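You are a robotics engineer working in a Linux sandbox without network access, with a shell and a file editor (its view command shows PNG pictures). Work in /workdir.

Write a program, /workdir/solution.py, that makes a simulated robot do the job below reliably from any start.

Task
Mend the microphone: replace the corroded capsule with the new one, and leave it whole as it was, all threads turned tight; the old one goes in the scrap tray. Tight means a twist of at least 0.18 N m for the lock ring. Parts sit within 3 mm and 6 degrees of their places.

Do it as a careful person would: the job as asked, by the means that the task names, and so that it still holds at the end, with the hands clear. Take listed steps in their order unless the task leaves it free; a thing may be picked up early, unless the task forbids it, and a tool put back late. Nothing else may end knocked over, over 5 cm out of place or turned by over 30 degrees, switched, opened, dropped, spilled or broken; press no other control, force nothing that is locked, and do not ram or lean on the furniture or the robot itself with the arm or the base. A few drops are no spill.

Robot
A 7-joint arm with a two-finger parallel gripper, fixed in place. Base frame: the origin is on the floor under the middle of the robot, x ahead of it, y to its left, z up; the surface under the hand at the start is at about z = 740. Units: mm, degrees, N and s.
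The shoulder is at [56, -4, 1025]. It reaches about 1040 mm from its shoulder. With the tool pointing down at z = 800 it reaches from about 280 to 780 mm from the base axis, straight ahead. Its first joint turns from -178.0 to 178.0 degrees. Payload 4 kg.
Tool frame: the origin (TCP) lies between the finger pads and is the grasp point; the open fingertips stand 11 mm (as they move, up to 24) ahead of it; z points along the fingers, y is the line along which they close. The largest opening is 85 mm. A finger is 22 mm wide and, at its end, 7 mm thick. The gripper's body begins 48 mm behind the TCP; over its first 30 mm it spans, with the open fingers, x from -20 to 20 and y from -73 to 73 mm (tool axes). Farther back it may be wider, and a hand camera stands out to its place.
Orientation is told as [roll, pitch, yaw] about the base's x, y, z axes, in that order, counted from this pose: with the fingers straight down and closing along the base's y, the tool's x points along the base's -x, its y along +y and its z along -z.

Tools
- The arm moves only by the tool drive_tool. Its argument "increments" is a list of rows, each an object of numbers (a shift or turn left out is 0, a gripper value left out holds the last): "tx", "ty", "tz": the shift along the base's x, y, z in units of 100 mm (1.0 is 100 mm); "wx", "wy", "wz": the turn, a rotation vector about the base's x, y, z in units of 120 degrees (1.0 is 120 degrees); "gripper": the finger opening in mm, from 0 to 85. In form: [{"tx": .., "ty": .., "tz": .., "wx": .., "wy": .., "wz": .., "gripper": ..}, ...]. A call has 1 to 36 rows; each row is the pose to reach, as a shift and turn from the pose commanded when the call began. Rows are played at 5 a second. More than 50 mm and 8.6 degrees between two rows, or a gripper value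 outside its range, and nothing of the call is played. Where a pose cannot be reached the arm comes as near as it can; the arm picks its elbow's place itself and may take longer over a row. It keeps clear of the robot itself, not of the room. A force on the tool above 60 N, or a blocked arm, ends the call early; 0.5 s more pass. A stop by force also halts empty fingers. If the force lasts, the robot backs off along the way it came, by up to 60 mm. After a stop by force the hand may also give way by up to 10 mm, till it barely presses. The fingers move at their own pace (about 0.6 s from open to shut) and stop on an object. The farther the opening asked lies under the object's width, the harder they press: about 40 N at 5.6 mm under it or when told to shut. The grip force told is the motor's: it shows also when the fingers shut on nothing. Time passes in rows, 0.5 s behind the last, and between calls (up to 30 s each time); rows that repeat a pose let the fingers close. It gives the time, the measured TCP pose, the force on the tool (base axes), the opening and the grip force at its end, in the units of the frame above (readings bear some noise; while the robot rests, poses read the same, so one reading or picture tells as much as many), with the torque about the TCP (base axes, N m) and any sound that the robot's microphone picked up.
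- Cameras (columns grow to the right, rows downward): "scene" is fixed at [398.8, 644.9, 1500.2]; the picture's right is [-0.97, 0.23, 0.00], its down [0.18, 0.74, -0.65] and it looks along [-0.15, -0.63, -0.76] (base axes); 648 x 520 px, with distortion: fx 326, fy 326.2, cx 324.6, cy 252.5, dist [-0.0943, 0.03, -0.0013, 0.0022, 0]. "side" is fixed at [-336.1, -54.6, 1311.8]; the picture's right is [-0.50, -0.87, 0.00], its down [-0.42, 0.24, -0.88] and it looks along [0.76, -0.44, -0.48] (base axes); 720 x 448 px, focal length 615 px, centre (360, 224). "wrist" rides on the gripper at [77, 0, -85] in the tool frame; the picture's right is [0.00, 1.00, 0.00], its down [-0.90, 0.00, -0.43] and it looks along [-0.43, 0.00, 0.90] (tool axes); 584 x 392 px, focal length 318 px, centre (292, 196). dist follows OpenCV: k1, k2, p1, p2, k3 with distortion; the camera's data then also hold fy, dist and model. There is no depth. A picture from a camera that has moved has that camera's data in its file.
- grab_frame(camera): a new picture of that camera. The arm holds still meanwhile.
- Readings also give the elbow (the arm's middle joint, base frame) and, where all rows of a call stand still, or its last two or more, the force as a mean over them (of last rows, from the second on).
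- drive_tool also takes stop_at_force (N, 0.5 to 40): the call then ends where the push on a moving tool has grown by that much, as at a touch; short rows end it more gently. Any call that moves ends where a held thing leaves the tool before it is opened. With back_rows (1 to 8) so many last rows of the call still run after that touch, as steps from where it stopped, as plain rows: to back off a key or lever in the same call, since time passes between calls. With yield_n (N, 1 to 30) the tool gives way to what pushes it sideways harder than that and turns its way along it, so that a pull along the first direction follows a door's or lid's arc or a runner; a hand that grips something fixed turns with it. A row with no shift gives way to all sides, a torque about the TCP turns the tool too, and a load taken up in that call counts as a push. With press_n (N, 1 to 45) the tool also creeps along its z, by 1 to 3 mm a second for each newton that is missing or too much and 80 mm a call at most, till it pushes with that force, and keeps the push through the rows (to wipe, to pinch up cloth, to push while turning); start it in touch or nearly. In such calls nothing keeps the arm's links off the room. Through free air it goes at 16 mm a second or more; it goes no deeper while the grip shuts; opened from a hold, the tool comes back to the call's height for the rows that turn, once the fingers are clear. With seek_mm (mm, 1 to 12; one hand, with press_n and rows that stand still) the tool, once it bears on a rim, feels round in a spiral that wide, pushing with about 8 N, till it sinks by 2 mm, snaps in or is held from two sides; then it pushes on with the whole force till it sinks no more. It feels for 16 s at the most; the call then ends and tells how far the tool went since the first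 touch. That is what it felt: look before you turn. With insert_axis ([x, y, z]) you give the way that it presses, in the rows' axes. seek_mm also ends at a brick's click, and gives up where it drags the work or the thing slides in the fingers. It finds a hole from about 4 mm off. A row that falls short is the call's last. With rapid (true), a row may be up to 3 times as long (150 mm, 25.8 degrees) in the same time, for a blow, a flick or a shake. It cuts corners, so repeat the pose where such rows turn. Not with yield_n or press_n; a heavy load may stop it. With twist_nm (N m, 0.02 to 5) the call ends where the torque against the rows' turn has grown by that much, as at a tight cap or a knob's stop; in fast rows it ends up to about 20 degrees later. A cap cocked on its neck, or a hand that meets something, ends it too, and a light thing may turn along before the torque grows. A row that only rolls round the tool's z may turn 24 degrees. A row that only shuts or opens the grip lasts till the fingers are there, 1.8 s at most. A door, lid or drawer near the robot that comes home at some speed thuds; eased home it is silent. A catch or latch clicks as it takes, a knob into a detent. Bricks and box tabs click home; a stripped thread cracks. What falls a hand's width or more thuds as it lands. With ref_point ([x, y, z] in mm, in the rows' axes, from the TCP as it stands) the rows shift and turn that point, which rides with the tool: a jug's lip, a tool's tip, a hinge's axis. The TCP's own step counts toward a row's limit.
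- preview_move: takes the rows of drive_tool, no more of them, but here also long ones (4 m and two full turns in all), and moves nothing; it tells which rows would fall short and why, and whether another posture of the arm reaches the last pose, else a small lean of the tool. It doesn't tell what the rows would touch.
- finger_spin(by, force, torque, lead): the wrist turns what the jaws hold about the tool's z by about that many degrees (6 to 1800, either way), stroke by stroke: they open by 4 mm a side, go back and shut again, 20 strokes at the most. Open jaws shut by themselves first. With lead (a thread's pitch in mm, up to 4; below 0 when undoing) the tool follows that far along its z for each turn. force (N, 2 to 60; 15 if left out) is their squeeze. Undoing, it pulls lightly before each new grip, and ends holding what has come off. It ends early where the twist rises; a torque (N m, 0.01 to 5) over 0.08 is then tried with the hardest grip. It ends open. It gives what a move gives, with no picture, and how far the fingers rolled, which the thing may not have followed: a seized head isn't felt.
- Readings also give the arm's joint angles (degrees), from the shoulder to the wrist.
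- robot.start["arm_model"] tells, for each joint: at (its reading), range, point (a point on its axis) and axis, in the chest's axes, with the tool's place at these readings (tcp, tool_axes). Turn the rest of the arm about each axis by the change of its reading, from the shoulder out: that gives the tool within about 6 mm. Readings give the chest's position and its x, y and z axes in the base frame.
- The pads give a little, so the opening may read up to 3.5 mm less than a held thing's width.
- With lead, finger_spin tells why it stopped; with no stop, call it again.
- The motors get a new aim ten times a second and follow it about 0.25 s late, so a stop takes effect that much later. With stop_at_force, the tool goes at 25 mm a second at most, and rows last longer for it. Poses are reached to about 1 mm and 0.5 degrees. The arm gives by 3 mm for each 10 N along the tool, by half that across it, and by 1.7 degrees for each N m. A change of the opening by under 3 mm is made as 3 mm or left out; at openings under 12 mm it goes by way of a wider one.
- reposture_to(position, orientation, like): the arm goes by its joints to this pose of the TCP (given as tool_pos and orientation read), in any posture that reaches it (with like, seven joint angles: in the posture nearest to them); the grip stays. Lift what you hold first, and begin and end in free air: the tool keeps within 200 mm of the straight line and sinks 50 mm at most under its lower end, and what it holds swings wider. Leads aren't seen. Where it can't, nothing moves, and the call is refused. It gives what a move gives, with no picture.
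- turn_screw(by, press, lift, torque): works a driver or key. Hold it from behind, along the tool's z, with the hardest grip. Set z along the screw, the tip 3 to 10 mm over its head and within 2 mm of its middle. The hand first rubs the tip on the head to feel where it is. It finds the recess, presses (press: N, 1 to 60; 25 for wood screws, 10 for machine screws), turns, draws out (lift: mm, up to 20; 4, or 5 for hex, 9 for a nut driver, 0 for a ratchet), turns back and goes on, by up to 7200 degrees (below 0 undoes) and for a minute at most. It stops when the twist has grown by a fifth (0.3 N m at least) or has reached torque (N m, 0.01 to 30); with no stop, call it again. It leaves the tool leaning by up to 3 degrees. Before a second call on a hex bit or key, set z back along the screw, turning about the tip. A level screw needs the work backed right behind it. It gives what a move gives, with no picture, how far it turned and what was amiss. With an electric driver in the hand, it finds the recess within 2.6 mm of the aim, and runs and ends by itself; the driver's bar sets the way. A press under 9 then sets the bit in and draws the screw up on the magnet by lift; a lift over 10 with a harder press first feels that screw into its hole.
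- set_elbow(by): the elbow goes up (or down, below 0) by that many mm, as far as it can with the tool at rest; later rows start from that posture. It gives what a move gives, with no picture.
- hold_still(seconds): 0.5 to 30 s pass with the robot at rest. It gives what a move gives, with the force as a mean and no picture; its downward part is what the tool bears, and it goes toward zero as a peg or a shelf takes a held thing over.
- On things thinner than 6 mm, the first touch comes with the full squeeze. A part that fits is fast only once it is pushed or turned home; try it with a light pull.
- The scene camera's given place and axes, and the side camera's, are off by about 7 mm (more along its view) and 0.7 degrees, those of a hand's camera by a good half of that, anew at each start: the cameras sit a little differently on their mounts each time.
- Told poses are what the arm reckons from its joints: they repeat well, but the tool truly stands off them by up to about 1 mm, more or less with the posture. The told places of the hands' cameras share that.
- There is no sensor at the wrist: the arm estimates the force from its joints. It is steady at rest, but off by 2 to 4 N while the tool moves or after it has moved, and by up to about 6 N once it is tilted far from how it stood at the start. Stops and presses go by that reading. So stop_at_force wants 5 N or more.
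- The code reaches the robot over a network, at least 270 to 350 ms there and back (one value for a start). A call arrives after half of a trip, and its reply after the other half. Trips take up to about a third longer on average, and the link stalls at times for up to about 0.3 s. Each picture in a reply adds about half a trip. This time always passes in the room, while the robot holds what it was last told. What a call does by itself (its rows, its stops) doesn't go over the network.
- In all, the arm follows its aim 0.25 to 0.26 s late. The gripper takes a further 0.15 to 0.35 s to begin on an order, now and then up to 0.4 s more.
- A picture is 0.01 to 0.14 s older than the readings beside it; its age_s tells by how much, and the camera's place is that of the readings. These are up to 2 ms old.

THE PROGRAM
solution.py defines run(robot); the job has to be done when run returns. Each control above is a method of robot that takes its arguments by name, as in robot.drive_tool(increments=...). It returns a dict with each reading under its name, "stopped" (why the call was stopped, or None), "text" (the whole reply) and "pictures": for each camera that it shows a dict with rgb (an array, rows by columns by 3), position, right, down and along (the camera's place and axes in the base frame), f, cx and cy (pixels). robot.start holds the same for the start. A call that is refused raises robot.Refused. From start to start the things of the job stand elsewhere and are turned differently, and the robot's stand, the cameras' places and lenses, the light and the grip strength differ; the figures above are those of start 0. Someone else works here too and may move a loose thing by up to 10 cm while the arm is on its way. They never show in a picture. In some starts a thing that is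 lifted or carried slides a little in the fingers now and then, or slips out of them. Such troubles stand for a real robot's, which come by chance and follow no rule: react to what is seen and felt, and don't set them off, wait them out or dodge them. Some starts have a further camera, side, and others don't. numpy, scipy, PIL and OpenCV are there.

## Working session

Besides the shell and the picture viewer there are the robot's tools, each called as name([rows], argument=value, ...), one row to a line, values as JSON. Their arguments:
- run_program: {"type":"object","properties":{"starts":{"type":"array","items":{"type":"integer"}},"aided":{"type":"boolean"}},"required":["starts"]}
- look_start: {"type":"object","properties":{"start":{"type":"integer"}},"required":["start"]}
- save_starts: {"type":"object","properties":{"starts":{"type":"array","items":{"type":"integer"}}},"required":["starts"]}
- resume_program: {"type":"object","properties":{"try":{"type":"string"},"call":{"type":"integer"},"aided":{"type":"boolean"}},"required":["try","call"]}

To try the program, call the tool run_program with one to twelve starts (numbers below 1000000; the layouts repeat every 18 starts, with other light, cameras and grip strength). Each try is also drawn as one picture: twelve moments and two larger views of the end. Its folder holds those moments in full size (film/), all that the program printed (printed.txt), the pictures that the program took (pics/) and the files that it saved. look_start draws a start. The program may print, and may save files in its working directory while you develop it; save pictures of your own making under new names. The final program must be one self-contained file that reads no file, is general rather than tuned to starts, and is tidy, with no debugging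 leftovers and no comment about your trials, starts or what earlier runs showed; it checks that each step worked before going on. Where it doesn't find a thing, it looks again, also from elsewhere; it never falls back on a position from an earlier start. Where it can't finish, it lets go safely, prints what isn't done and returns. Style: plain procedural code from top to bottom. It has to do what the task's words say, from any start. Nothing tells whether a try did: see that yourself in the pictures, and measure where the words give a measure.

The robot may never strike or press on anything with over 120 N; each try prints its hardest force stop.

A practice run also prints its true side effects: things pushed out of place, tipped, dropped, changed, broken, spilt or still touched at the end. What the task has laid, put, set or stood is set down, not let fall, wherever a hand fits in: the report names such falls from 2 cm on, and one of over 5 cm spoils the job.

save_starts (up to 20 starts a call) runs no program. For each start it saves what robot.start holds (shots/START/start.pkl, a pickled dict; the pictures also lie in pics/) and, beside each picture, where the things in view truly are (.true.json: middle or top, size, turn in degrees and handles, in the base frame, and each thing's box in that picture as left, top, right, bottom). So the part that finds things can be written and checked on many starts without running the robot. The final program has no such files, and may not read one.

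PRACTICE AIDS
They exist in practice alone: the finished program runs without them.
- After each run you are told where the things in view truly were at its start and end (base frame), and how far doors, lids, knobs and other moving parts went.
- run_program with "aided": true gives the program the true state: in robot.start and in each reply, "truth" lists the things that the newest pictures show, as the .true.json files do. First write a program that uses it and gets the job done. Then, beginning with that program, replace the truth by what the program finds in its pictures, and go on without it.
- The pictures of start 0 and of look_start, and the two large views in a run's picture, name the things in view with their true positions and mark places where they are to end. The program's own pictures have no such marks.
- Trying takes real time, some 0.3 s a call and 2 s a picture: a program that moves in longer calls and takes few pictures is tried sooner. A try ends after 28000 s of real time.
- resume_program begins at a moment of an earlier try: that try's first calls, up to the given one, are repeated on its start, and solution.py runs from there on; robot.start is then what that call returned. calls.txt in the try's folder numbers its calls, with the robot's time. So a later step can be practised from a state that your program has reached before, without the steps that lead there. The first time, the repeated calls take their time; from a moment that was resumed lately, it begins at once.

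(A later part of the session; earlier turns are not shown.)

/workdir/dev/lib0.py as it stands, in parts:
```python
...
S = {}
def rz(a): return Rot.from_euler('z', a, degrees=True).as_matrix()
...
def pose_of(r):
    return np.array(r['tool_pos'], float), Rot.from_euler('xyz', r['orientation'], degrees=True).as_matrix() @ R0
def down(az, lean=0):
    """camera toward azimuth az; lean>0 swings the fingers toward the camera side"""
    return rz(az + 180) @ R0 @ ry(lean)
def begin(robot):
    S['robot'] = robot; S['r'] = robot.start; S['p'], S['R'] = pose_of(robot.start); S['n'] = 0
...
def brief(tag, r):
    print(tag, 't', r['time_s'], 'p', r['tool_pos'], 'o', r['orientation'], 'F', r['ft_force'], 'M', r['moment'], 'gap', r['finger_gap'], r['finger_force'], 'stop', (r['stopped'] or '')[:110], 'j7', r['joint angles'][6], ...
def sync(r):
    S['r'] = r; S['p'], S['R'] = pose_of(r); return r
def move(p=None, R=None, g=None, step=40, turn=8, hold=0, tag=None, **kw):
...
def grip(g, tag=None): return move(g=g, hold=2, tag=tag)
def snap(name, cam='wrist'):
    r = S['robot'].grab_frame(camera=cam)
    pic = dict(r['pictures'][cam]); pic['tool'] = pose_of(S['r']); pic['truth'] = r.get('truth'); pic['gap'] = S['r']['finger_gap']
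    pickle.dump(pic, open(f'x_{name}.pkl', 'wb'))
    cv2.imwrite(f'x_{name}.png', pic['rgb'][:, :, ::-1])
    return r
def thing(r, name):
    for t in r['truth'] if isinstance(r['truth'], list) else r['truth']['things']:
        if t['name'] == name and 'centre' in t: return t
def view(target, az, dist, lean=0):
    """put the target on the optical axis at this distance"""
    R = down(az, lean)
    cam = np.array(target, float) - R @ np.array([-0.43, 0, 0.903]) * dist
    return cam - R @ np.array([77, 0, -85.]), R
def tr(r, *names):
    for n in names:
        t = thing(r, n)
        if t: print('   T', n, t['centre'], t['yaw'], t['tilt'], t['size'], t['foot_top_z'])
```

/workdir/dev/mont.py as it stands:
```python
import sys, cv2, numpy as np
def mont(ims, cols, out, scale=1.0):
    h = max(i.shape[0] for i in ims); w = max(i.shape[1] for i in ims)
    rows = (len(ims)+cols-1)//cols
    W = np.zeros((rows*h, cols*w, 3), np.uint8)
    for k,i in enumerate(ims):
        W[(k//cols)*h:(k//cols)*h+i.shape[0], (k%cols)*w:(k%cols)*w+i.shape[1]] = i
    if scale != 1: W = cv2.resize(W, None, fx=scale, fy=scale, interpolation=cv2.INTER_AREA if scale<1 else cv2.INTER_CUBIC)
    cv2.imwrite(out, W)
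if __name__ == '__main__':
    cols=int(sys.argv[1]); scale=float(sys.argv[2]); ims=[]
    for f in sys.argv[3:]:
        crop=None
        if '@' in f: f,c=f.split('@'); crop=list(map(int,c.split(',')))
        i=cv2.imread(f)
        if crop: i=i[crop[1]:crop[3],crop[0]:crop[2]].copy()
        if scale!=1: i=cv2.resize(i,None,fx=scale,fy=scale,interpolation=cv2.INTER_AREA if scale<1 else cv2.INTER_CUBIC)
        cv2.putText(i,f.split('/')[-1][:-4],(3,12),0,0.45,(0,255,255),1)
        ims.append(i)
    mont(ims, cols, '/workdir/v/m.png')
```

resume_program(try="006_start0", call=136, aided=true)

```text
start 0: the program ran to its end; ended at 383 s after 41 calls; force stops 0; side effects: none; picture: runs/007_start0/film.png
truly, at the start (base frame, mm): studio microphone middle [226.0, -388.0, 783.0], turned -167.0 degrees; foam windshield middle [226.0, -388.0, 862.0], turned -167.0 degrees; capsule middle [103.0, -546.0, 750.0], turned -20.0 degrees; lock ring middle [226.0, -388.0, 820.0], turned -167.0 degrees; scrap tray top [375.0, -535.0, 744.0], turned 0.0 degrees; terminal nut middle [460.0, -300.0, 748.0], turned 180.0 degrees; terminal nut middle [460.0, -360.0, 748.0], turned 180.0 degrees; fuse cap middle [460.0, -425.0, 753.0], turned 180.0 degrees; lamp lens middle [530.0, -360.0, 749.0], turned 180.0 degrees; pointer knob middle [460.0, -490.0, 748.0], turned -180.0 degrees; pointer knob middle [530.0, -425.0, 748.0], turned -180.0 degrees; scrap tray middle [375.0, -535.0, 751.0], turned 180.0 degrees; screening can middle [460.0, -560.0, 769.0], turned -180.0 degrees; pointer knob middle [530.0, -490.0, 748.0], turned -180.0 degrees; screening can middle [530.0, -560.0, 769.0], turned -180.0 degrees
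truly, at the end (base frame, mm): studio microphone middle [226.0, -388.0, 783.0], turned -165.0 degrees; mesh basket middle [100.0, -361.0, 770.0], turned -165.0 degrees; foam windshield middle [341.0, -360.0, 768.0], turned -167.0 degrees; capsule middle [155.0, -491.0, 750.0], turned -91.0 degrees; lock ring middle [301.0, -449.0, 748.0], turned -172.0 degrees; corroded capsule middle [372.0, -519.0, 754.0], turned 27.0 degrees; scrap tray top [375.0, -534.0, 744.0], turned 0.0 degrees; capsule holder middle [48.0, -558.0, 749.0], turned -174.0 degrees; scrap tray middle [375.0, -534.0, 751.0], turned 180.0 degrees; leaflet middle [238.0, -730.0, 873.0], turned 176.0 degrees; label middle [-75.0, -586.0, 815.0], turned 180.0 degrees; drive middle [-90.0, -497.0, 748.0], turned -178.0 degrees; label feeder middle [-75.0, -626.0, 777.0], turned 180.0 degrees; safety tape middle [-90.0, -407.0, 748.0], turned 176.0 degrees; pointer knob middle [460.0, -490.0, 748.0], turned -180.0 degrees; screening can middle [460.0, -560.0, 769.0], turned -180.0 degrees
touch85 t 333.7 p [170.0, -489.6, 757.1] o [-0.2, 0.2, 150.0] F [1.4, -1.8, -1.9] M [0.35, 0.34, -0.04] gap 84.8 0.3 stop stopped in row 1: the force on the tool changed by as much as was asked; the commanded pose now lies on the ro j7 36.4 []
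touch58 t 339.0 p [169.4, -489.5, 759.1] o [0.0, 0.2, 149.9] F [2.7, -1.2, -1.1] M [0.24, 0.51, 0.0] gap 58.0 0.4 stop stopped in row 1: the force on the tool changed by as much as was asked; the commanded pose now lies on the ro j7 36.5 []
touch42 t 343.8 p [170.3, -489.9, 762.0] o [0.0, 0.2, 149.9] F [2.4, 0.2, -0.3] M [0.04, 0.54, 0.09] gap 42.0 0.4 stop stopped in row 1: the force on the tool changed by as much as was asked; the commanded pose now lies on the ro j7 36.6 []
touch33 t 348.7 p [170.2, -490.5, 763.0] o [0.0, 0.2, 149.9] F [1.0, -1.4, -0.9] M [0.29, 0.25, 0.07] gap 32.8 0.1 stop stopped in row 1: the force on the tool changed by as much as was asked; the commanded pose now lies on the ro j7 36.7 []
touch24 t 353.6 p [170.0, -490.1, 763.6] o [0.0, 0.2, 149.9] F [2.7, -0.8, -1.0] M [0.23, 0.46, 0.05] gap 24.0 0.6 stop stopped in row 1: the force on the tool changed by as much as was asked; the commanded pose now lies on the ro j7 36.8 []
touch12 t 358.1 p [169.8, -489.7, 763.8] o [0.0, 0.2, 149.9] F [2.3, -0.9, -0.9] M [0.19, 0.47, 0.0] gap 12.0 0.0 stop stopped in row 1: the force on the tool changed by as much as was asked; the commanded pose now lies on the ro j7 37.0 []
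down t 370.6 p [107.7, -532.5, 766.8] o [0.0, -0.2, -109.8] F [2.3, -1.3, -0.4] M [0.23, 0.39, 0.11] gap 34.0 0.1 stop  j7 127.2 []
grip t 372.9 p [107.9, -532.5, 767.0] o [0.0, -0.2, -109.8] F [2.3, -1.3, -0.3] M [0.24, 0.39, 0.11] gap 24.0 39.5 stop  j7 127.2 []
   T capsule [103.0, -547.0, 751.0] -21.0 100 [33.0, 24.0, 50.0] [734.0, 767.0]
   T capsule holder [48.0, -558.0, 749.0] -174.0 0 [60.0, 60.0, 18.0] [740.0, 758.0]
   T capsule [103.0, -547.0, 794.0] -21.0 100 [33.0, 24.0, 50.0] [777.0, 811.0]
   T capsule holder [48.0, -558.0, 749.0] -174.0 0 [60.0, 60.0, 18.0] [740.0, 758.0]
   T capsule [155.0, -491.0, 750.0] -91.0 100 [33.0, 24.0, 50.0] [734.0, 767.0]
```

```bash
cd /workdir
cat > dev/e7.py <<'EOF'
def uv(a): return np.array([np.cos(np.radians(a)), np.sin(np.radians(a)), 0])
def run(robot):
    begin(robot)
    mic = np.array([226., -388, 0])
    disc = np.array([146.6, -490.9, 749.0]); off = np.array([-6.5, 0, 17.5])
    R = down(-1, 55); p = disc - R @ off
    move(p + [0, 0, 80], R, g=45, tag='above'); snap('k0')
    move(p + [0, 0, 20]); snap('k1'); move(p, stop_at_force=8, tag='down'); snap('k2'); snap('k2s', 'side')
    grip(0, tag='grip'); tr(snap('k3'), 'capsule')
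    move(p + [0, 0, 130]); tr(snap('k4'), 'capsule')
    move(S['p'] + [-60, 0, 20], down(80, 0), tag='turn')
    R = down(80, -45); p = np.array([48, -558, 782.]) - R @ off
    move(p + [0, 0, 60], R, tag='over'); tr(snap('k5'), 'capsule')
    move(p + [0, 0, 15], R, tag='over'); tr(snap('k6'), 'capsule'); snap('k6s', 'side')
    move(p + [0, 0, -4], R, stop_at_force=6, tag='set'); tr(snap('k7'), 'capsule', 'capsule holder')
    grip(50); tr(snap('k8'), 'capsule')
    move(S['p'] + [0, 0, 80]); move([48, -558, 880], down(-10), tag='up')
    p, R = view([48, -558, 790], -10, 130); move(p, R);  tr(snap('k9'), 'capsule')
EOF
cat dev/lib0.py dev/e7.py > solution.py; tail -1 runs/007_start0/calls.txt
```

```text
177 382.9 s grab_frame
```

resume_program(try="007_start0", call=176, aided=true)

```text
start 0: the program ran to its end; ended at 415 s after 25 calls; force stops 0; side effects: none; picture: runs/008_start0/film.png
truly, at the start (base frame, mm): studio microphone middle [226.0, -388.0, 783.0], turned -167.0 degrees; foam windshield middle [226.0, -388.0, 862.0], turned -167.0 degrees; capsule middle [103.0, -546.0, 750.0], turned -20.0 degrees; lock ring middle [226.0, -388.0, 820.0], turned -167.0 degrees; scrap tray top [375.0, -535.0, 744.0], turned 0.0 degrees; terminal nut middle [460.0, -300.0, 748.0], turned 180.0 degrees; terminal nut middle [460.0, -360.0, 748.0], turned 180.0 degrees; fuse cap middle [460.0, -425.0, 753.0], turned 180.0 degrees; lamp lens middle [530.0, -360.0, 749.0], turned 180.0 degrees; pointer knob middle [460.0, -490.0, 748.0], turned -180.0 degrees; pointer knob middle [530.0, -425.0, 748.0], turned -180.0 degrees; scrap tray middle [375.0, -535.0, 751.0], turned 180.0 degrees; screening can middle [460.0, -560.0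, 769.0], turned -180.0 degrees; pointer knob middle [530.0, -490.0, 748.0], turned -180.0 degrees; screening can middle [530.0, -560.0, 769.0], turned -180.0 degrees
truly, at the end (base frame, mm): studio microphone middle [226.0, -388.0, 783.0], turned -165.0 degrees; mesh basket middle [100.0, -361.0, 770.0], turned -165.0 degrees; foam windshield middle [341.0, -360.0, 768.0], turned -167.0 degrees; capsule middle [48.0, -559.0, 773.0], turned -9.0 degrees; lock ring middle [301.0, -449.0, 748.0], turned -172.0 degrees; corroded capsule middle [372.0, -519.0, 754.0], turned 27.0 degrees; scrap tray top [375.0, -534.0, 744.0], turned 0.0 degrees; capsule holder middle [48.0, -558.0, 749.0], turned -174.0 degrees; label middle [-75.0, -586.0, 815.0], turned 180.0 degrees; label feeder middle [-75.0, -626.0, 777.0], turned 180.0 degrees; drive middle [-90.0, -497.0, 748.0], turned -178.0 degrees; safety tape middle [-90.0, -407.0, 748.0], turned 176.0 degrees; leaflet middle [238.0, -730.0, 873.0], turned 176.0 degrees; master tape middle [-90.0, -315.0, 748.0], turned -177.0 degrees; mailer left inner wall middle [-212.0, -374.0, 741.0], turned to 0.0 degrees (shut 90.0, open 0.0); mailer left back ear middle [-301.0, -461.0, 741.0], turned to 0.0 degrees (shut 90.0, open 0.0)
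truly, parts that move: mailer left inner wall turns from 90 (shut) to 0 (open) degrees: 0 at the start, 0 to 0 on the way, 0 at the end; mailer left lid wing turns from 90 (shut) to 0 (open) degrees: 0 at the start, 0 to 0 on the way, 0 at the end; mailer left back ear turns from 90 (shut) to 0 (open) degrees: 0 at the start, 0 to 0 on the way, 0 at the end
above t 384.8 p [135.9, -490.6, 844.9] o [-0.1, 54.9, 178.7] F [7.7, -0.8, -1.1] M [0.12, 0.65, -0.01] gap 45.2 0.0 stop  j7 109.0 []
down t 388.5 p [135.7, -490.4, 763.6] o [-0.6, 54.8, 178.3] F [6.2, 0.9, 0.5] M [-0.1, 0.69, -0.23] gap 45.2 0.1 stop  j7 113.4 []
grip t 391.2 p [135.5, -490.3, 764.1] o [-0.6, 54.8, 178.4] F [6.3, 0.9, 0.4] M [-0.11, 0.7, -0.24] gap 32.8 39.4 stop  j7 113.4 []
   T capsule [156.0, -491.0, 750.0] -90.0 100 [33.0, 24.0, 50.0] [734.0, 767.0]
   T capsule [156.0, -491.0, 880.0] -90.0 100 [33.0, 24.0, 50.0] [864.0, 897.0]
turn t 396.9 p [76.0, -490.4, 913.9] o [0.0, -0.1, -100.2] F [2.5, -1.6, -1.7] M [0.32, 0.51, -0.1] gap 32.8 39.5 stop  j7 138.8 []
over t 399.8 p [51.5, -541.3, 849.7] o [0.4, -45.3, -100.1] F [3.6, -1.4, -0.5] M [0.18, 0.62, -0.18] gap 32.8 39.8 stop  j7 41.9 []
   T capsule [48.0, -558.0, 832.0] -9.0 1 [33.0, 24.0, 50.0] [807.0, 858.0]
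over t 402.2 p [50.3, -541.2, 805.5] o [0.3, -45.2, -100.1] F [2.4, -1.3, -0.1] M [0.34, 0.53, -0.14] gap 32.8 39.6 stop  j7 38.5 []
   T capsule [48.0, -558.0, 788.0] -9.0 1 [33.0, 24.0, 50.0] [763.0, 814.0]
set t 404.9 p [50.6, -541.9, 790.5] o [0.3, -45.2, -100.1] F [4.1, -1.3, 1.0] M [0.35, 0.62, -0.27] gap 32.8 39.0 stop stopped in row 1: the force on the tool changed by as much as was asked; the commanded pose now lies on the ro j7 37.3 []
   T capsule [48.0, -559.0, 773.0] -9.0 1 [33.0, 24.0, 50.0] [748.0, 799.0]
   T capsule holder [48.0, -558.0, 749.0] -174.0 0 [60.0, 60.0, 18.0] [740.0, 758.0]
   T capsule [48.0, -559.0, 773.0] -9.0 0 [33.0, 24.0, 50.0] [748.0, 798.0]
up t 413.1 p [48.6, -557.9, 878.6] o [0.0, 0.4, 169.7] F [2.4, -0.7, -1.9] M [0.08, 0.43, 0.03] gap 50.4 0.1 stop  j7 57.5 []
   T capsule [48.0, -559.0, 773.0] -9.0 0 [33.0, 24.0, 50.0] [748.0, 798.0]
```

```bash
cd /workdir/runs/008_start0; python3 ../../dev/mont.py 3 1 x_k0.png x_k2.png x_k4.png x_k5.png x_k6.png x_k9.png x_k2s.png@136,20,720,412 x_k6s.png@136,20,720,412 ../007_start0/x_n1.png
```

```text
(no output)
```

View /workdir/v/m.png

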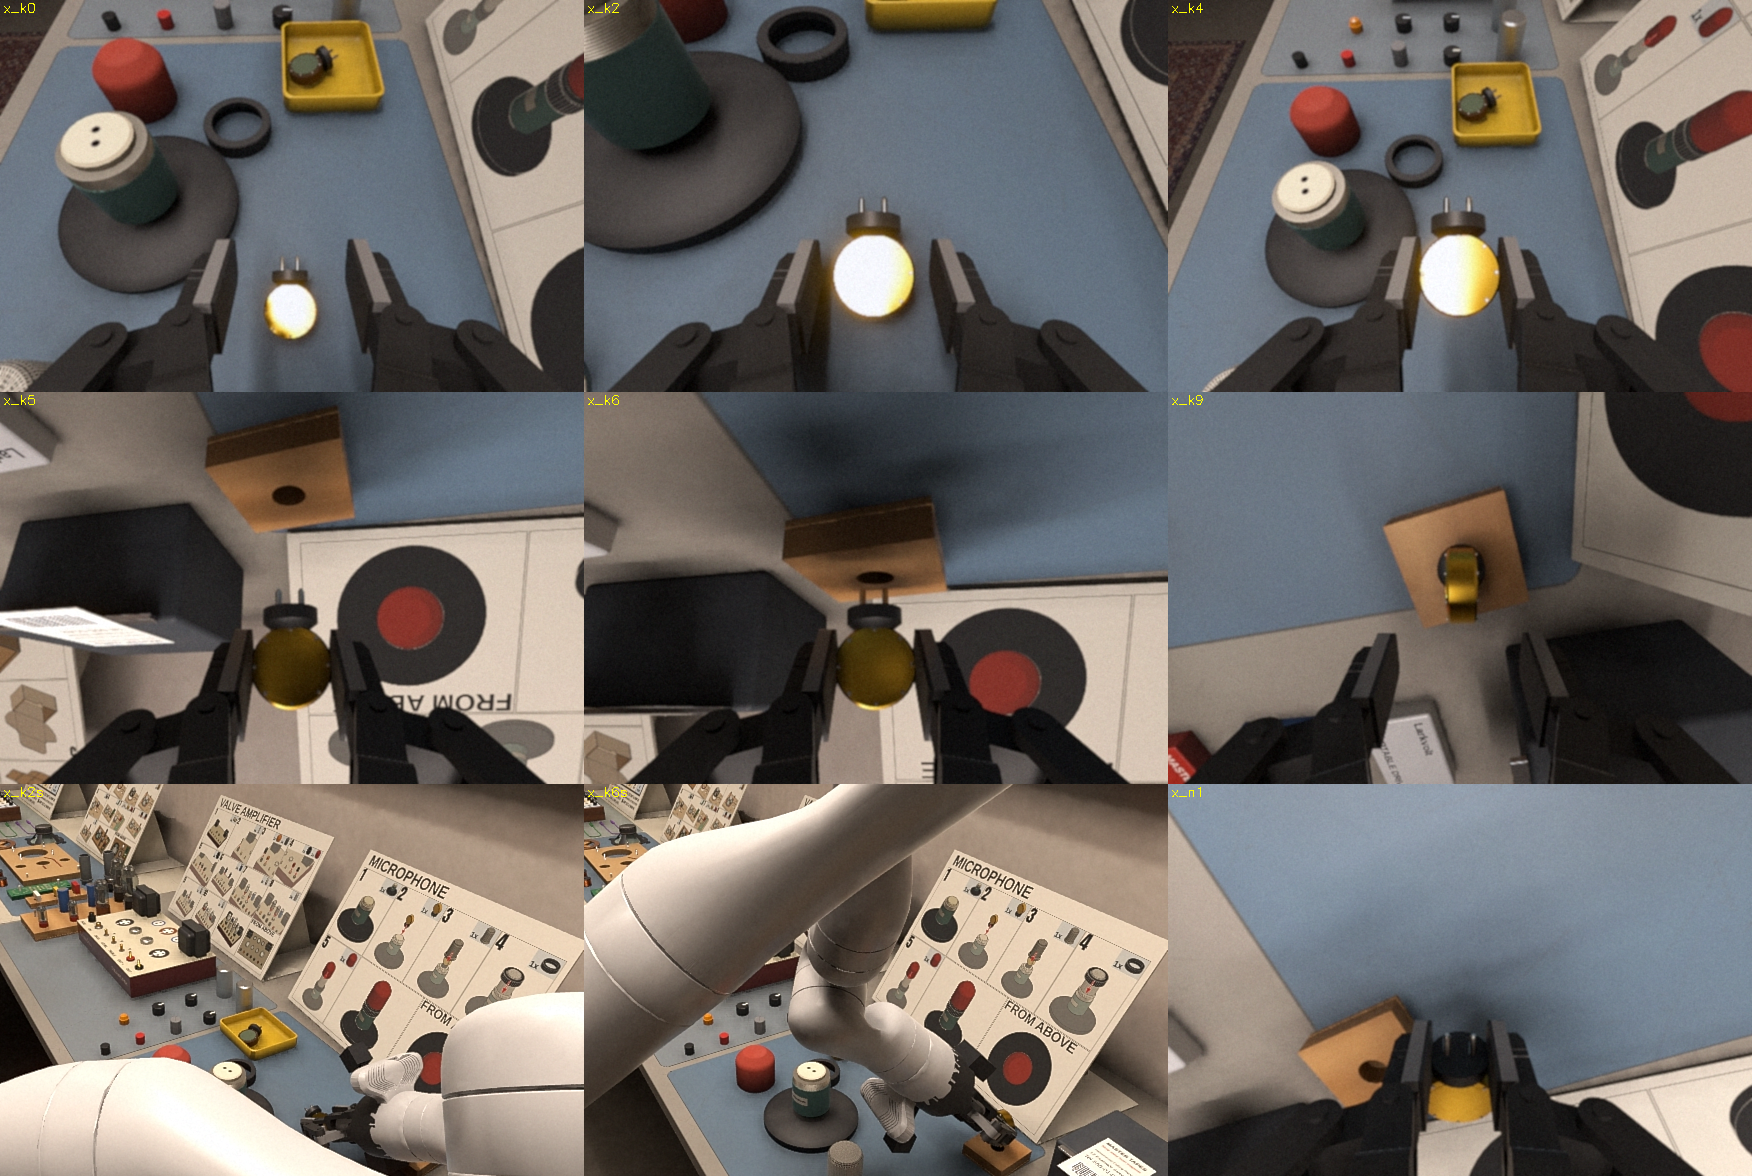

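```bash
cd /workdir
cat > dev/e8.py <<'EOF'
def run(robot):
    begin(robot)
    mic = np.array([226., -388, 0])
    h = np.array([48, -558.6, 0])
    move(h + [0, 0, 830], down(-9), g=30); move(h + [0, 0, 792], stop_at_force=10, tag='down'); snap('i0')
    grip(0, tag='grip'); move(h + [0, 0, 900]); tr(snap('i1'), 'capsule')
    move(mic + [0, 0, 900], down(15)); move(mic + [0, 0, 874], tag='over'); tr(snap('i2'), 'capsule')
    move(mic + [0, 0, 855], stop_at_force=8, tag='in'); tr(snap('i3'), 'capsule')
    r = move(hold=6, press_n=25, tag='press'); tr(snap('i4'), 'capsule')
    r = move(S['p'] + [0, 0, 2], hold=3, tag='pull'); r = move(S['p'] + [0, 0, 2], hold=3, tag='pull'); tr(snap('i4'), 'capsule')
    move(S['p'] + [0, 0, -2]); grip(40); move(mic + [0, 0, 950], g=70)
    b = np.array([100, -361, 0.])
    move(b + [0, 0, 950], down(-60)); move(b + [0, 0, 786], tag='basket'); grip(0, tag='grip'); move(b + [0, 0, 930]); move(mic + [0, 0, 930]); tr(snap('i5'), 'mesh basket')
    move(mic + [0, 0, 885]); snap('i6'); move(mic + [0, 0, 860], stop_at_force=8, tag='in'); tr(snap('i7'), 'mesh basket')
    grip(75); move(mic + [0, 0, 950])
    b = np.array([301, -449, 0.])
    move(b + [0, 0, 950]); move(b + [0, 0, 764], tag='ring'); grip(0, tag='grip'); move(b + [0, 0, 920]); move(mic + [0, 0, 920]); tr(snap('i8'), 'lock ring')
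    move(mic + [0, 0, 830], stop_at_force=8, tag='in'); tr(snap('i9'), 'lock ring')
    for k in range(6):
        r = robot.finger_spin(by=540, force=20, lead=1, torque=0.25); sync(r); brief('spin', r)
        q = snap('j%d' % k); tr(q, 'lock ring', 'studio microphone', 'mesh basket')
        if r['stopped']: break
EOF
cat dev/lib0.py dev/e8.py > solution.py; tail -1 runs/008_start0/calls.txt
```

```text
201 414.6 s grab_frame
```

resume_program(try="008_start0", call=200, aided=true)

```text
start 0: the program ran to its end; ended at 566 s after 45 calls; force stops 0; side effects: none; picture: runs/009_start0/film.png
truly, at the start (base frame, mm): studio microphone middle [226.0, -388.0, 783.0], turned -167.0 degrees; foam windshield middle [226.0, -388.0, 862.0], turned -167.0 degrees; capsule middle [103.0, -546.0, 750.0], turned -20.0 degrees; lock ring middle [226.0, -388.0, 820.0], turned -167.0 degrees; scrap tray top [375.0, -535.0, 744.0], turned 0.0 degrees; terminal nut middle [460.0, -300.0, 748.0], turned 180.0 degrees; terminal nut middle [460.0, -360.0, 748.0], turned 180.0 degrees; fuse cap middle [460.0, -425.0, 753.0], turned 180.0 degrees; lamp lens middle [530.0, -360.0, 749.0], turned 180.0 degrees; pointer knob middle [460.0, -490.0, 748.0], turned -180.0 degrees; pointer knob middle [530.0, -425.0, 748.0], turned -180.0 degrees; scrap tray middle [375.0, -535.0, 751.0], turned 180.0 degrees; screening can middle [460.0, -560.0, 769.0], turned -180.0 degrees; pointer knob middle [530.0, -490.0, 748.0], turned -180.0 degrees; screening can middle [530.0, -560.0, 769.0], turned -180.0 degrees
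truly, at the end (base frame, mm): studio microphone middle [226.0, -388.0, 783.0], turned -165.0 degrees; mesh basket middle [226.0, -388.0, 850.0], turned -165.0 degrees; foam windshield middle [341.0, -360.0, 768.0], turned -167.0 degrees; capsule middle [226.0, -388.0, 841.0], turned 15.0 degrees; lock ring middle [226.0, -388.0, 820.0], turned 177.0 degrees; corroded capsule middle [372.0, -519.0, 754.0], turned 27.0 degrees; scrap tray top [375.0, -534.0, 744.0], turned 0.0 degrees; scrap tray middle [375.0, -534.0, 751.0], turned 180.0 degrees; fuse cap middle [460.0, -425.0, 753.0], turned 180.0 degrees; terminal nut middle [460.0, -360.0, 748.0], turned 180.0 degrees; capsule holder middle [48.0, -558.0, 749.0], turned -174.0 degrees; terminal nut middle [460.0, -300.0, 748.0], turned 180.0 degrees; pointer knob middle [460.0, -490.0, 748.0], turned -180.0 degrees; screening can middle [460.0, -560.0, 769.0], turned -180.0 degrees; lamp lens middle [530.0, -360.0, 749.0], turned 180.0 degrees; pointer knob middle [530.0, -425.0, 748.0], turned -180.0 degrees
truly, parts that move: mailer left back ear turns from 90 (shut) to 0 (open) degrees: 0 at the start, 0 to 0 on the way, 0 at the end; mailer left lid wing turns from 90 (shut) to 0 (open) degrees: 0 at the start, 0 to 0 on the way, 0 at the end
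9.9, -359.9, 776.1] o [0.1, 0.1, 120.2] F [2.4, -1.0, -0.7] M [0.12, 0.39, 0.04] gap 41.2 39.7 stop  j7 -6.2 []
   T mesh basket [227.0, -388.0, 914.0] -165.0 0 [49.0, 49.0, 60.0] [884.0, 944.0]
in t 453.1 p [225.8, -387.7, 855.9] o [0.0, 0.1, 120.2] F [1.8, -1.5, -1.6] M [0.3, 0.36, -0.02] gap 41.2 39.3 stop stopped in row 1: the force on the tool changed by as much as was asked; the commanded pose now lies on the ro j7 -15.6 []
   T mesh basket [227.0, -389.0, 850.0] -165.0 0 [49.0, 49.0, 60.0] [820.0, 880.0]
ring t 460.4 p [301.0, -448.6, 763.4] o [0.0, 0.0, 120.2] F [2.4, -0.3, -1.0] M [0.01, 0.54, -0.08] gap 75.2 0.0 stop  j7 -22.5 []
grip t 462.4 p [300.7, -448.2, 763.7] o [0.0, 0.1, 120.2] F [2.1, 0.3, -1.2] M [-0.05, 0.48, -0.08] gap 58.0 39.5 stop  j7 -22.6 []
   T lock ring [227.0, -388.0, 904.0] -172.0 0 [58.0, 58.0, 16.0] [896.0, 912.0]
in t 470.4 p [225.5, -387.8, 838.5] o [0.0, 0.1, 120.2] F [1.8, -0.8, -1.0] M [0.16, 0.38, 0.05] gap 58.0 39.5 stop stopped in row 3: the force on the tool changed by as much as was asked; the commanded pose now lies on the ro j7 -17.2 []
   T lock ring [226.0, -388.0, 823.0] -172.0 0 [58.0, 58.0, 16.0] [815.0, 831.0]
spin t 506.7 p [226.0, -388.3, 838.0] o [-0.3, -0.2, -60.4] F [2.6, -1.1, -2.2] M [0.05, 0.49, 0.0] gap 72.0 0.1 stop  j7 -133.6 ['fingers rolled: 540.0', 'strokes: 4']
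   T lock ring [226.0, -388.0, 821.0] 7.0 0 [58.0, 58.0, 16.0] [813.0, 829.0]
   T studio microphone [226.0, -388.0, 783.0] -165.0 0 [130.0, 130.0, 86.0] [740.0, 826.0]
   T mesh basket [226.0, -388.0, 850.0] -165.0 0 [49.0, 49.0, 60.0] [820.0, 880.0]
spin t 552.5 p [226.1, -388.2, 838.2] o [-0.5, 0.2, -60.8] F [1.8, -0.8, -2.3] M [0.09, 0.41, -0.03] gap 72.0 0.1 stop  j7 -130.1 ['fingers rolled: 540.0', 'strokes: 4']
   T lock ring [226.0, -388.0, 820.0] -173.0 0 [58.0, 58.0, 16.0] [812.0, 828.0]
   T studio microphone [226.0, -388.0, 783.0] -165.0 0 [130.0, 130.0, 86.0] [740.0, 826.0]
   T mesh basket [226.0, -388.0, 850.0] -165.0 0 [49.0, 49.0, 60.0] [820.0, 880.0]
spin t 565.1 p [226.1, -388.2, 838.3] o [-0.5, 0.2, -69.3] F [2.5, -2.1, -0.8] M [0.36, 0.41, -0.04] gap 72.0 0.2 stop the twist at the wrist rose to the torque asked for j7 -137.4 ['fingers rolled: 1.0', 'strokes: 2']
   T lock ring [226.0, -388.0, 820.0] 177.0 0 [58.0, 58.0, 16.0] [812.0, 828.0]
   T studio microphone [226.0, -388.0, 783.0] -165.0 0 [130.0, 130.0, 86.0] [740.0, 826.0]
   T mesh basket [226.0, -388.0, 850.0] -165.0 0 [49.0, 49.0, 60.0] [820.0, 880.0]
```

```bash
cd /workdir/runs/009_start0; cut -c1-230 printed.txt | head -14; grep -n spin calls.txt; python3 ../../dev/mont.py 3 2 x_i1.png@170,130,420,360 x_i2.png@170,130,420,360 x_i4.png@170,130,420,360 x_i5.png@170,130,420,360 x_i8.png@170,130,420,360 x_i9.png@170,130,420,360
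```

```text
down t 418.1 p [48.1, -557.9, 791.8] o [0.1, -0.1, 171.1] F [2.4, -1.8, -1.1] M [0.23, 0.44, 0.03] gap 30.4 0.2 stop  j7 54.9 []
grip t 420.6 p [48.0, -557.9, 792.1] o [0.1, -0.1, 171.1] F [1.9, -2.0, -0.4] M [0.24, 0.36, 0.01] gap 12.0 39.5 stop  j7 54.9 []
   T capsule [48.0, -558.0, 881.0] -9.0 0 [33.0, 24.0, 50.0] [856.0, 907.0]
over t 425.8 p [226.5, -387.0, 873.3] o [0.0, -0.1, -165.1] F [1.9, -1.2, -1.3] M [0.22, 0.34, -0.07] gap 12.0 39.4 stop  j7 48.2 []
   T capsule [226.0, -387.0, 855.0] 15.0 0 [33.0, 24.0, 50.0] [830.0, 880.0]
in t 427.6 p [225.7, -387.9, 869.8] o [0.1, -0.1, -165.1] F [2.1, -0.4, -1.3] M [-0.01, 0.35, -0.01] gap 12.0 40.3 stop stopped in row 1: the force on the tool changed by as much as was asked; the commanded pose now lies on the ro
   T capsule [226.0, -388.0, 851.0] 15.0 0 [33.0, 24.0, 50.0] [826.0, 876.0]
press t 430.3 p [226.3, -388.0, 860.2] o [0.2, -0.2, -165.0] F [-1.9, 2.2, 22.4] M [0.44, 0.31, 0.04] gap 12.0 39.9 stop  j7 47.3 ['heard: snap']
   T capsule [226.0, -388.0, 841.0] 15.0 0 [33.0, 24.0, 50.0] [816.0, 867.0]
pull t 432.3 p [226.3, -388.0, 860.2] o [0.2, -0.2, -165.1] F [0.2, 0.5, 14.7] M [0.34, 0.36, 0.11] gap 12.0 39.9 stop  j7 47.3 []
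pull t 433.9 p [226.3, -388.0, 860.2] o [0.2, -0.2, -165.1] F [-0.6, 0.3, 13.7] M [0.43, 0.44, 0.08] gap 12.0 39.7 stop  j7 47.3 []
   T capsule [226.0, -388.0, 841.0] 15.0 0 [33.0, 24.0, 50.0] [816.0, 867.0]
basket t 443.6 p [100.1, -359.8, 775.8] o [0.0, 0.1, 120.2] F [2.4, -1.1, -0.8] M [0.12, 0.39, 0.04] gap 70.8 0.1 stop  j7 -6.2 []
grip t 445.6 p [99.9, -359.9, 776.1] o [0.1, 0.1, 120.2] F [2.4, -1.0, -0.7] M [0.12, 0.39, 0.04] gap 41.2 39.7 stop  j7 -6.2 []
36:36 63.8 s finger_spin
38:38 85.6 s finger_spin
40:40 107.1 s finger_spin
42:42 129.1 s finger_spin
44:44 151.2 s finger_spin
46:46 172.7 s finger_spin
48:48 192.1 s finger_spin
240:240 506.7 s finger_spin
242:242 552.5 s finger_spin
244:244 565.1 s finger_spin
```

View /workdir/v/m.png

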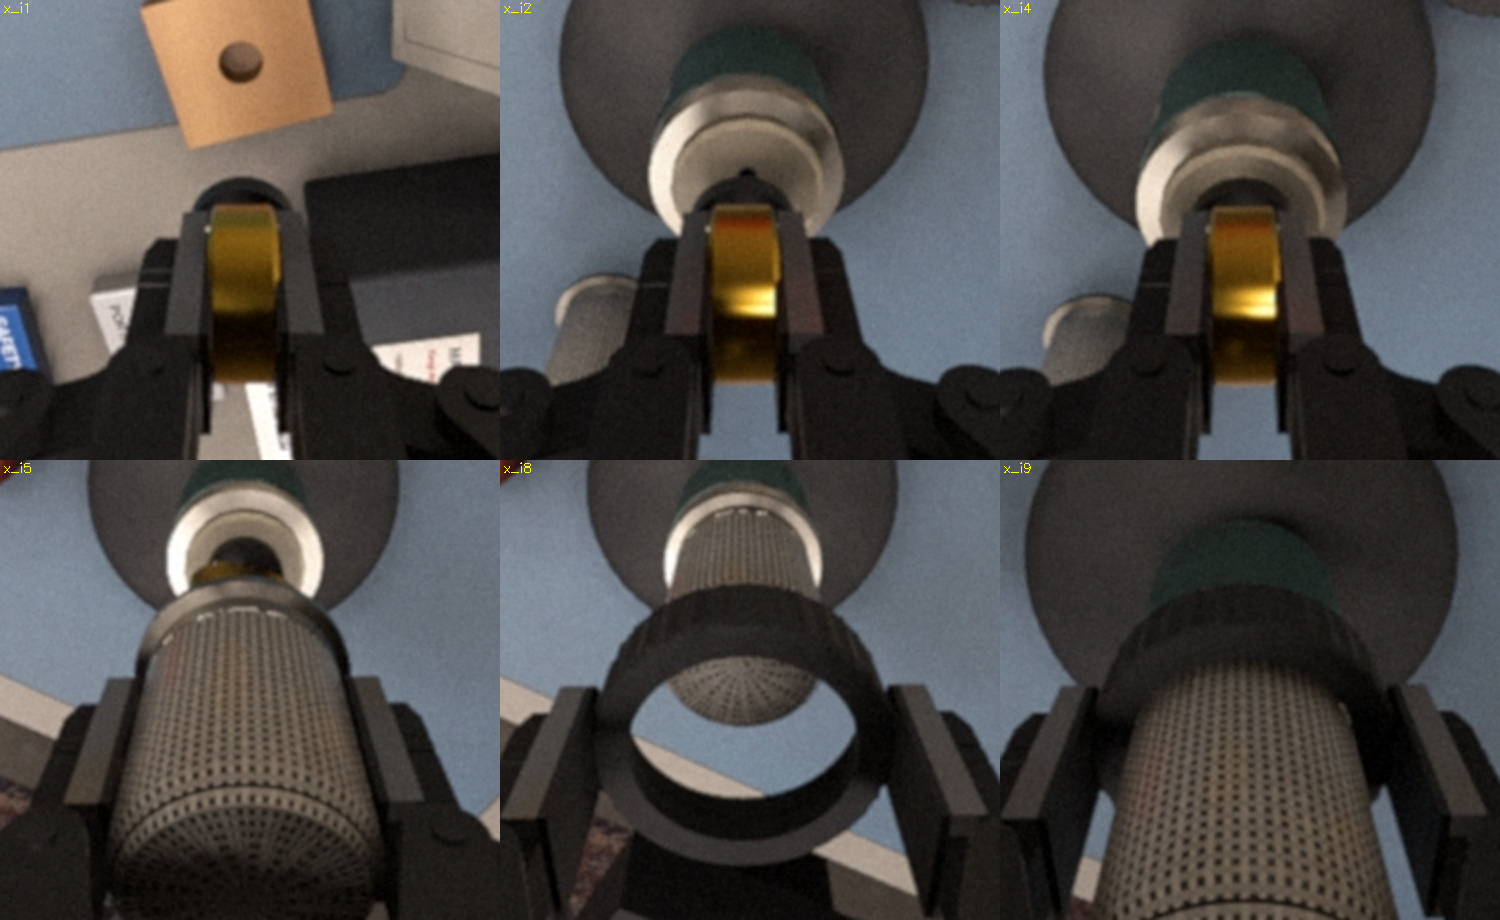

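```bash
cd /workdir
cat > dev/e9.py <<'EOF'
def run(robot):
    begin(robot)
    snap('a')
    def rep(r):
        a, b = thing(r, 'lock ring'), thing(r, 'studio microphone')
        print('yaw', r['orientation'][2], 'M', r['moment'], 'Fz', r['ft_force'][2], 'ring', a['yaw'], a['centre'][2], 'mic', b['yaw'], b['centre'], [l for l in r['text'].split('\n') if 'heard' in l], r['stopped'])
    rep(move(R=rz(120) @ S['R']))
    rep(move(R=rz(-10) @ S['R']))
    rep(move(R=rz(-3) @ S['R'], hold=2))
    rep(grip(0))
    for k in range(5):
        rep(move(R=rz(4) @ S['R'], hold=2))
    for k in range(24):
        rep(move(R=rz(-3) @ S['R'], hold=2))
    rep(grip(72))
    rep(move(R=rz(-3) @ S['R'], hold=2))
    rep(snap('b') and S['r'])
EOF
cat dev/lib0.py dev/e9.py > solution.py
```

```text
(no output)
```

resume_program(try="009_start0", call=242, aided=true)

```text
start 0: the program ran to its end; ended at 606 s after 37 calls; force stops 0; side effects: none; picture: runs/010_start0/film.png
truly, at the start (base frame, mm): studio microphone middle [226.0, -388.0, 783.0], turned -167.0 degrees; foam windshield middle [226.0, -388.0, 862.0], turned -167.0 degrees; capsule middle [103.0, -546.0, 750.0], turned -20.0 degrees; lock ring middle [226.0, -388.0, 820.0], turned -167.0 degrees; scrap tray top [375.0, -535.0, 744.0], turned 0.0 degrees; terminal nut middle [460.0, -300.0, 748.0], turned 180.0 degrees; terminal nut middle [460.0, -360.0, 748.0], turned 180.0 degrees; fuse cap middle [460.0, -425.0, 753.0], turned 180.0 degrees; lamp lens middle [530.0, -360.0, 749.0], turned 180.0 degrees; pointer knob middle [460.0, -490.0, 748.0], turned -180.0 degrees; pointer knob middle [530.0, -425.0, 748.0], turned -180.0 degrees; scrap tray middle [375.0, -535.0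, 751.0], turned 180.0 degrees; screening can middle [460.0, -560.0, 769.0], turned -180.0 degrees; pointer knob middle [530.0, -490.0, 748.0], turned -180.0 degrees; screening can middle [530.0, -560.0, 769.0], turned -180.0 degrees
truly, at the end (base frame, mm): studio microphone middle [226.0, -388.0, 783.0], turned 170.0 degrees; mesh basket middle [226.0, -388.0, 850.0], turned 175.0 degrees; foam windshield middle [341.0, -360.0, 768.0], turned -167.0 degrees; capsule middle [226.0, -388.0, 841.0], turned -10.0 degrees; lock ring middle [226.0, -388.0, 820.0], turned 144.0 degrees; corroded capsule middle [372.0, -519.0, 754.0], turned 27.0 degrees; scrap tray top [375.0, -534.0, 744.0], turned 0.0 degrees; scrap tray middle [375.0, -534.0, 751.0], turned 180.0 degrees; fuse cap middle [460.0, -425.0, 753.0], turned 180.0 degrees; terminal nut middle [460.0, -360.0, 748.0], turned 180.0 degrees; capsule holder middle [48.0, -558.0, 749.0], turned -174.0 degrees; terminal nut middle [460.0, -300.0, 748.0], turned 180.0 degrees; pointer knob middle [460.0, -490.0, 748.0], turned -180.0 degrees; screening can middle [460.0, -560.0, 769.0], turned -180.0 degrees; lamp lens middle [530.0, -360.0, 749.0], turned 180.0 degrees; pointer knob middle [530.0, -425.0, 748.0], turned -180.0 degrees
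truly, parts that move: mailer left inner wall turns from 90 (shut) to 0 (open) degrees: 0 at the start, 0 to 0 on the way, 0 at the end; mailer left back ear turns from 90 (shut) to 0 (open) degrees: 0 at the start, 0 to 0 on the way, 0 at the end
2, 0.39, -0.03] Fz 0.6 ring -159.0 820.0 mic -165.0 [226.0, -388.0, 783.0] [] None
yaw 57.3 M [-0.05, 0.19, 0.0] Fz 1.6 ring -162.0 820.0 mic -165.0 [226.0, -388.0, 783.0] [] None
yaw 54.5 M [-0.05, 0.07, -0.01] Fz 0.8 ring -165.0 820.0 mic -165.0 [226.0, -388.0, 783.0] [] None
yaw 51.2 M [0.3, 0.32, 0.01] Fz 0.6 ring -168.0 820.0 mic -165.0 [226.0, -388.0, 783.0] [] None
yaw 48.2 M [0.1, 0.21, -0.04] Fz -1.4 ring -165.0 820.0 mic -166.0 [226.0, -388.0, 783.0] [] None
yaw 45.2 M [0.08, 0.31, 0.06] Fz -0.5 ring -168.0 820.0 mic -166.0 [226.0, -388.0, 783.0] [] None
yaw 42.3 M [0.01, 0.32, 0.15] Fz 0.0 ring -171.0 820.0 mic -166.0 [226.0, -388.0, 783.0] [] None
yaw 39.5 M [0.3, 0.51, 0.22] Fz 1.9 ring -174.0 820.0 mic -166.0 [226.0, -388.0, 783.0] [] None
yaw 36.9 M [0.4, 0.5, 0.14] Fz 2.8 ring -177.0 820.0 mic -166.0 [226.0, -388.0, 783.0] [] None
yaw 33.8 M [0.46, 0.37, 0.19] Fz 4.6 ring -180.0 820.0 mic -166.0 [226.0, -388.0, 783.0] [] None
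yaw 31.0 M [-0.06, 0.12, 0.38] Fz -0.6 ring 178.0 820.0 mic -166.0 [226.0, -388.0, 783.0] [] None
yaw 28.0 M [0.63, 0.44, 0.41] Fz 3.2 ring 175.0 820.0 mic -166.0 [226.0, -388.0, 783.0] [] None
yaw 25.4 M [0.61, 0.42, 0.49] Fz 3.1 ring 172.0 820.0 mic -166.0 [226.0, -388.0, 783.0] [] None
yaw 22.0 M [-0.3, 0.18, 0.34] Fz -1.8 ring 169.0 820.0 mic -167.0 [226.0, -388.0, 783.0] [] None
yaw 19.1 M [0.83, 0.35, 0.41] Fz -2.7 ring 167.0 820.0 mic -169.0 [226.0, -388.0, 783.0] [] None
yaw 16.2 M [-0.28, 0.52, 0.21] Fz -2.1 ring 164.0 820.0 mic -171.0 [226.0, -388.0, 783.0] [] None
yaw 13.1 M [0.76, 0.65, 0.45] Fz -0.8 ring 161.0 820.0 mic -174.0 [227.0, -388.0, 783.0] [] None
yaw 10.1 M [1.0, 0.44, 0.41] Fz -1.4 ring 159.0 820.0 mic -176.0 [226.0, -388.0, 783.0] [] None
yaw 7.2 M [-0.44, 0.37, 0.25] Fz -0.9 ring 156.0 820.0 mic -178.0 [226.0, -388.0, 783.0] [] None
yaw 3.7 M [0.59, 0.26, 0.35] Fz -1.7 ring 153.0 820.0 mic 178.0 [227.0, -389.0, 783.0] [] None
yaw 0.9 M [0.86, 0.21, 0.5] Fz -1.4 ring 150.0 820.0 mic 176.0 [226.0, -389.0, 783.0] [] None
yaw -1.7 M [0.25, 0.28, 0.56] Fz -1.4 ring 148.0 820.0 mic 174.0 [227.0, -389.0, 783.0] [] None
yaw -5.3 M [-0.47, 0.71, 0.14] Fz -0.9 ring 144.0 820.0 mic 170.0 [226.0, -388.0, 783.0] [] None
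yaw -5.7 M [0.16, 0.46, 0.01] Fz -0.7 ring 144.0 820.0 mic 170.0 [226.0, -388.0, 783.0] [] None
yaw -8.6 M [0.21, 0.45, -0.06] Fz -1.9 ring 144.0 820.0 mic 170.0 [226.0, -388.0, 783.0] [] None
yaw -8.6 M [0.21, 0.45, -0.06] Fz -1.9 ring 144.0 820.0 mic 170.0 [226.0, -388.0, 783.0] [] None
```

```bash
cd /workdir; cat runs/010_start0/printed.txt | cut -c1-150 | head -12
```

```text
yaw 59.3 M [0.06, 0.32, -0.12] Fz -1.8 ring -173.0 820.0 mic -165.0 [226.0, -388.0, 783.0] [] None
yaw 49.1 M [0.15, 0.48, -0.07] Fz -1.7 ring -173.0 820.0 mic -165.0 [226.0, -388.0, 783.0] [] None
yaw 46.4 M [0.2, 0.32, -0.1] Fz -1.8 ring -173.0 820.0 mic -165.0 [226.0, -388.0, 783.0] [] None
yaw 46.3 M [0.2, 0.42, -0.09] Fz 0.6 ring -173.0 820.0 mic -165.0 [226.0, -388.0, 783.0] [] None
yaw 50.0 M [0.24, 0.34, -0.18] Fz 2.8 ring -169.0 820.0 mic -165.0 [226.0, -388.0, 783.0] [] None
yaw 54.1 M [0.15, 0.23, -0.16] Fz 2.3 ring -165.0 820.0 mic -165.0 [226.0, -388.0, 783.0] [] None
yaw 58.3 M [0.32, 0.1, -0.15] Fz 0.4 ring -161.0 820.0 mic -165.0 [226.0, -388.0, 783.0] [] None
yaw 62.1 M [0.21, 0.31, -0.03] Fz -0.5 ring -157.0 820.0 mic -165.0 [226.0, -388.0, 783.0] [] None
yaw 66.2 M [0.38, 0.33, 0.01] Fz -0.1 ring -153.0 820.0 mic -165.0 [226.0, -388.0, 783.0] [] None
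yaw 63.4 M [0.33, 0.27, 0.01] Fz 0.9 ring -156.0 820.0 mic -165.0 [226.0, -388.0, 783.0] [] None
yaw 60.6 M [0.12, 0.39, -0.03] Fz 0.6 ring -159.0 820.0 mic -165.0 [226.0, -388.0, 783.0] [] None
yaw 57.3 M [-0.05, 0.19, 0.0] Fz 1.6 ring -162.0 820.0 mic -165.0 [226.0, -388.0, 783.0] [] None
```

```bash
cd /workdir
cat > dev/hand.py <<'EOF'
import pickle, numpy as np, cv2, sys, itertools
sys.path.insert(0,'/workdir/dev')
from lib0 import *
from mont import mont
def proj(c,P):
    d=P-c['position']; z=d@c['along']; return np.c_[c['cx']+c['f']*(d@c['right'])/z, c['cy']+c['f']*(d@c['down'])/z]
boxes=[((-20,20),(-73,73),(-78,-48)),((55,100),(-18,18),(-115,-75)),((-80,-40),(-20,20),(-150,-100)),((30,90),(-48,48),(-180,-140)),((-45,45),(-45,45),(-310,-78))]
ims=[]
items=[]
for i in (12,0,15,16):
    s=pickle.load(open(f'/workdir/shots/{i}/start.pkl','rb')); items.append((s['pictures']['side'],pose_of(s)))
for f in ('008_start0/x_k6s','008_start0/x_k2s','004_start0/x_r1s','003_start0/x_m1s'):
    c=pickle.load(open(f'/workdir/runs/{f}.pkl','rb')); items.append((c,c['tool']))
for c,(p,R) in items:
    im=np.clip((c['rgb'][:,:,::-1]/255.)**0.55*255,0,255).astype(np.uint8)
    k=2; im=cv2.resize(im,None,fx=k,fy=k,interpolation=cv2.INTER_CUBIC)
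    for b,col in zip(boxes,[(0,255,0),(0,0,255),(255,0,0),(0,255,255),(255,0,255)]):
        V=np.array(list(itertools.product(*b)),float); q=(proj(c,p+V@R.T)*k).astype(int)
        for a in range(8):
            for m in (1,2,4):
                if not a&m: cv2.line(im,tuple(map(int,q[a])),tuple(map(int,q[a|m])),col,1)
    m=(proj(c,(p+R@np.array([0,0,-90.]))[None])[0]*k).astype(int)
    im=cv2.copyMakeBorder(im,300,300,300,300,cv2.BORDER_CONSTANT); ims.append(im[m[1]+100:m[1]+500,m[0]+100:m[0]+500])
mont(ims,4,'/workdir/v/m.png')
EOF
python3 dev/hand.py
```

```text
(no output)
```

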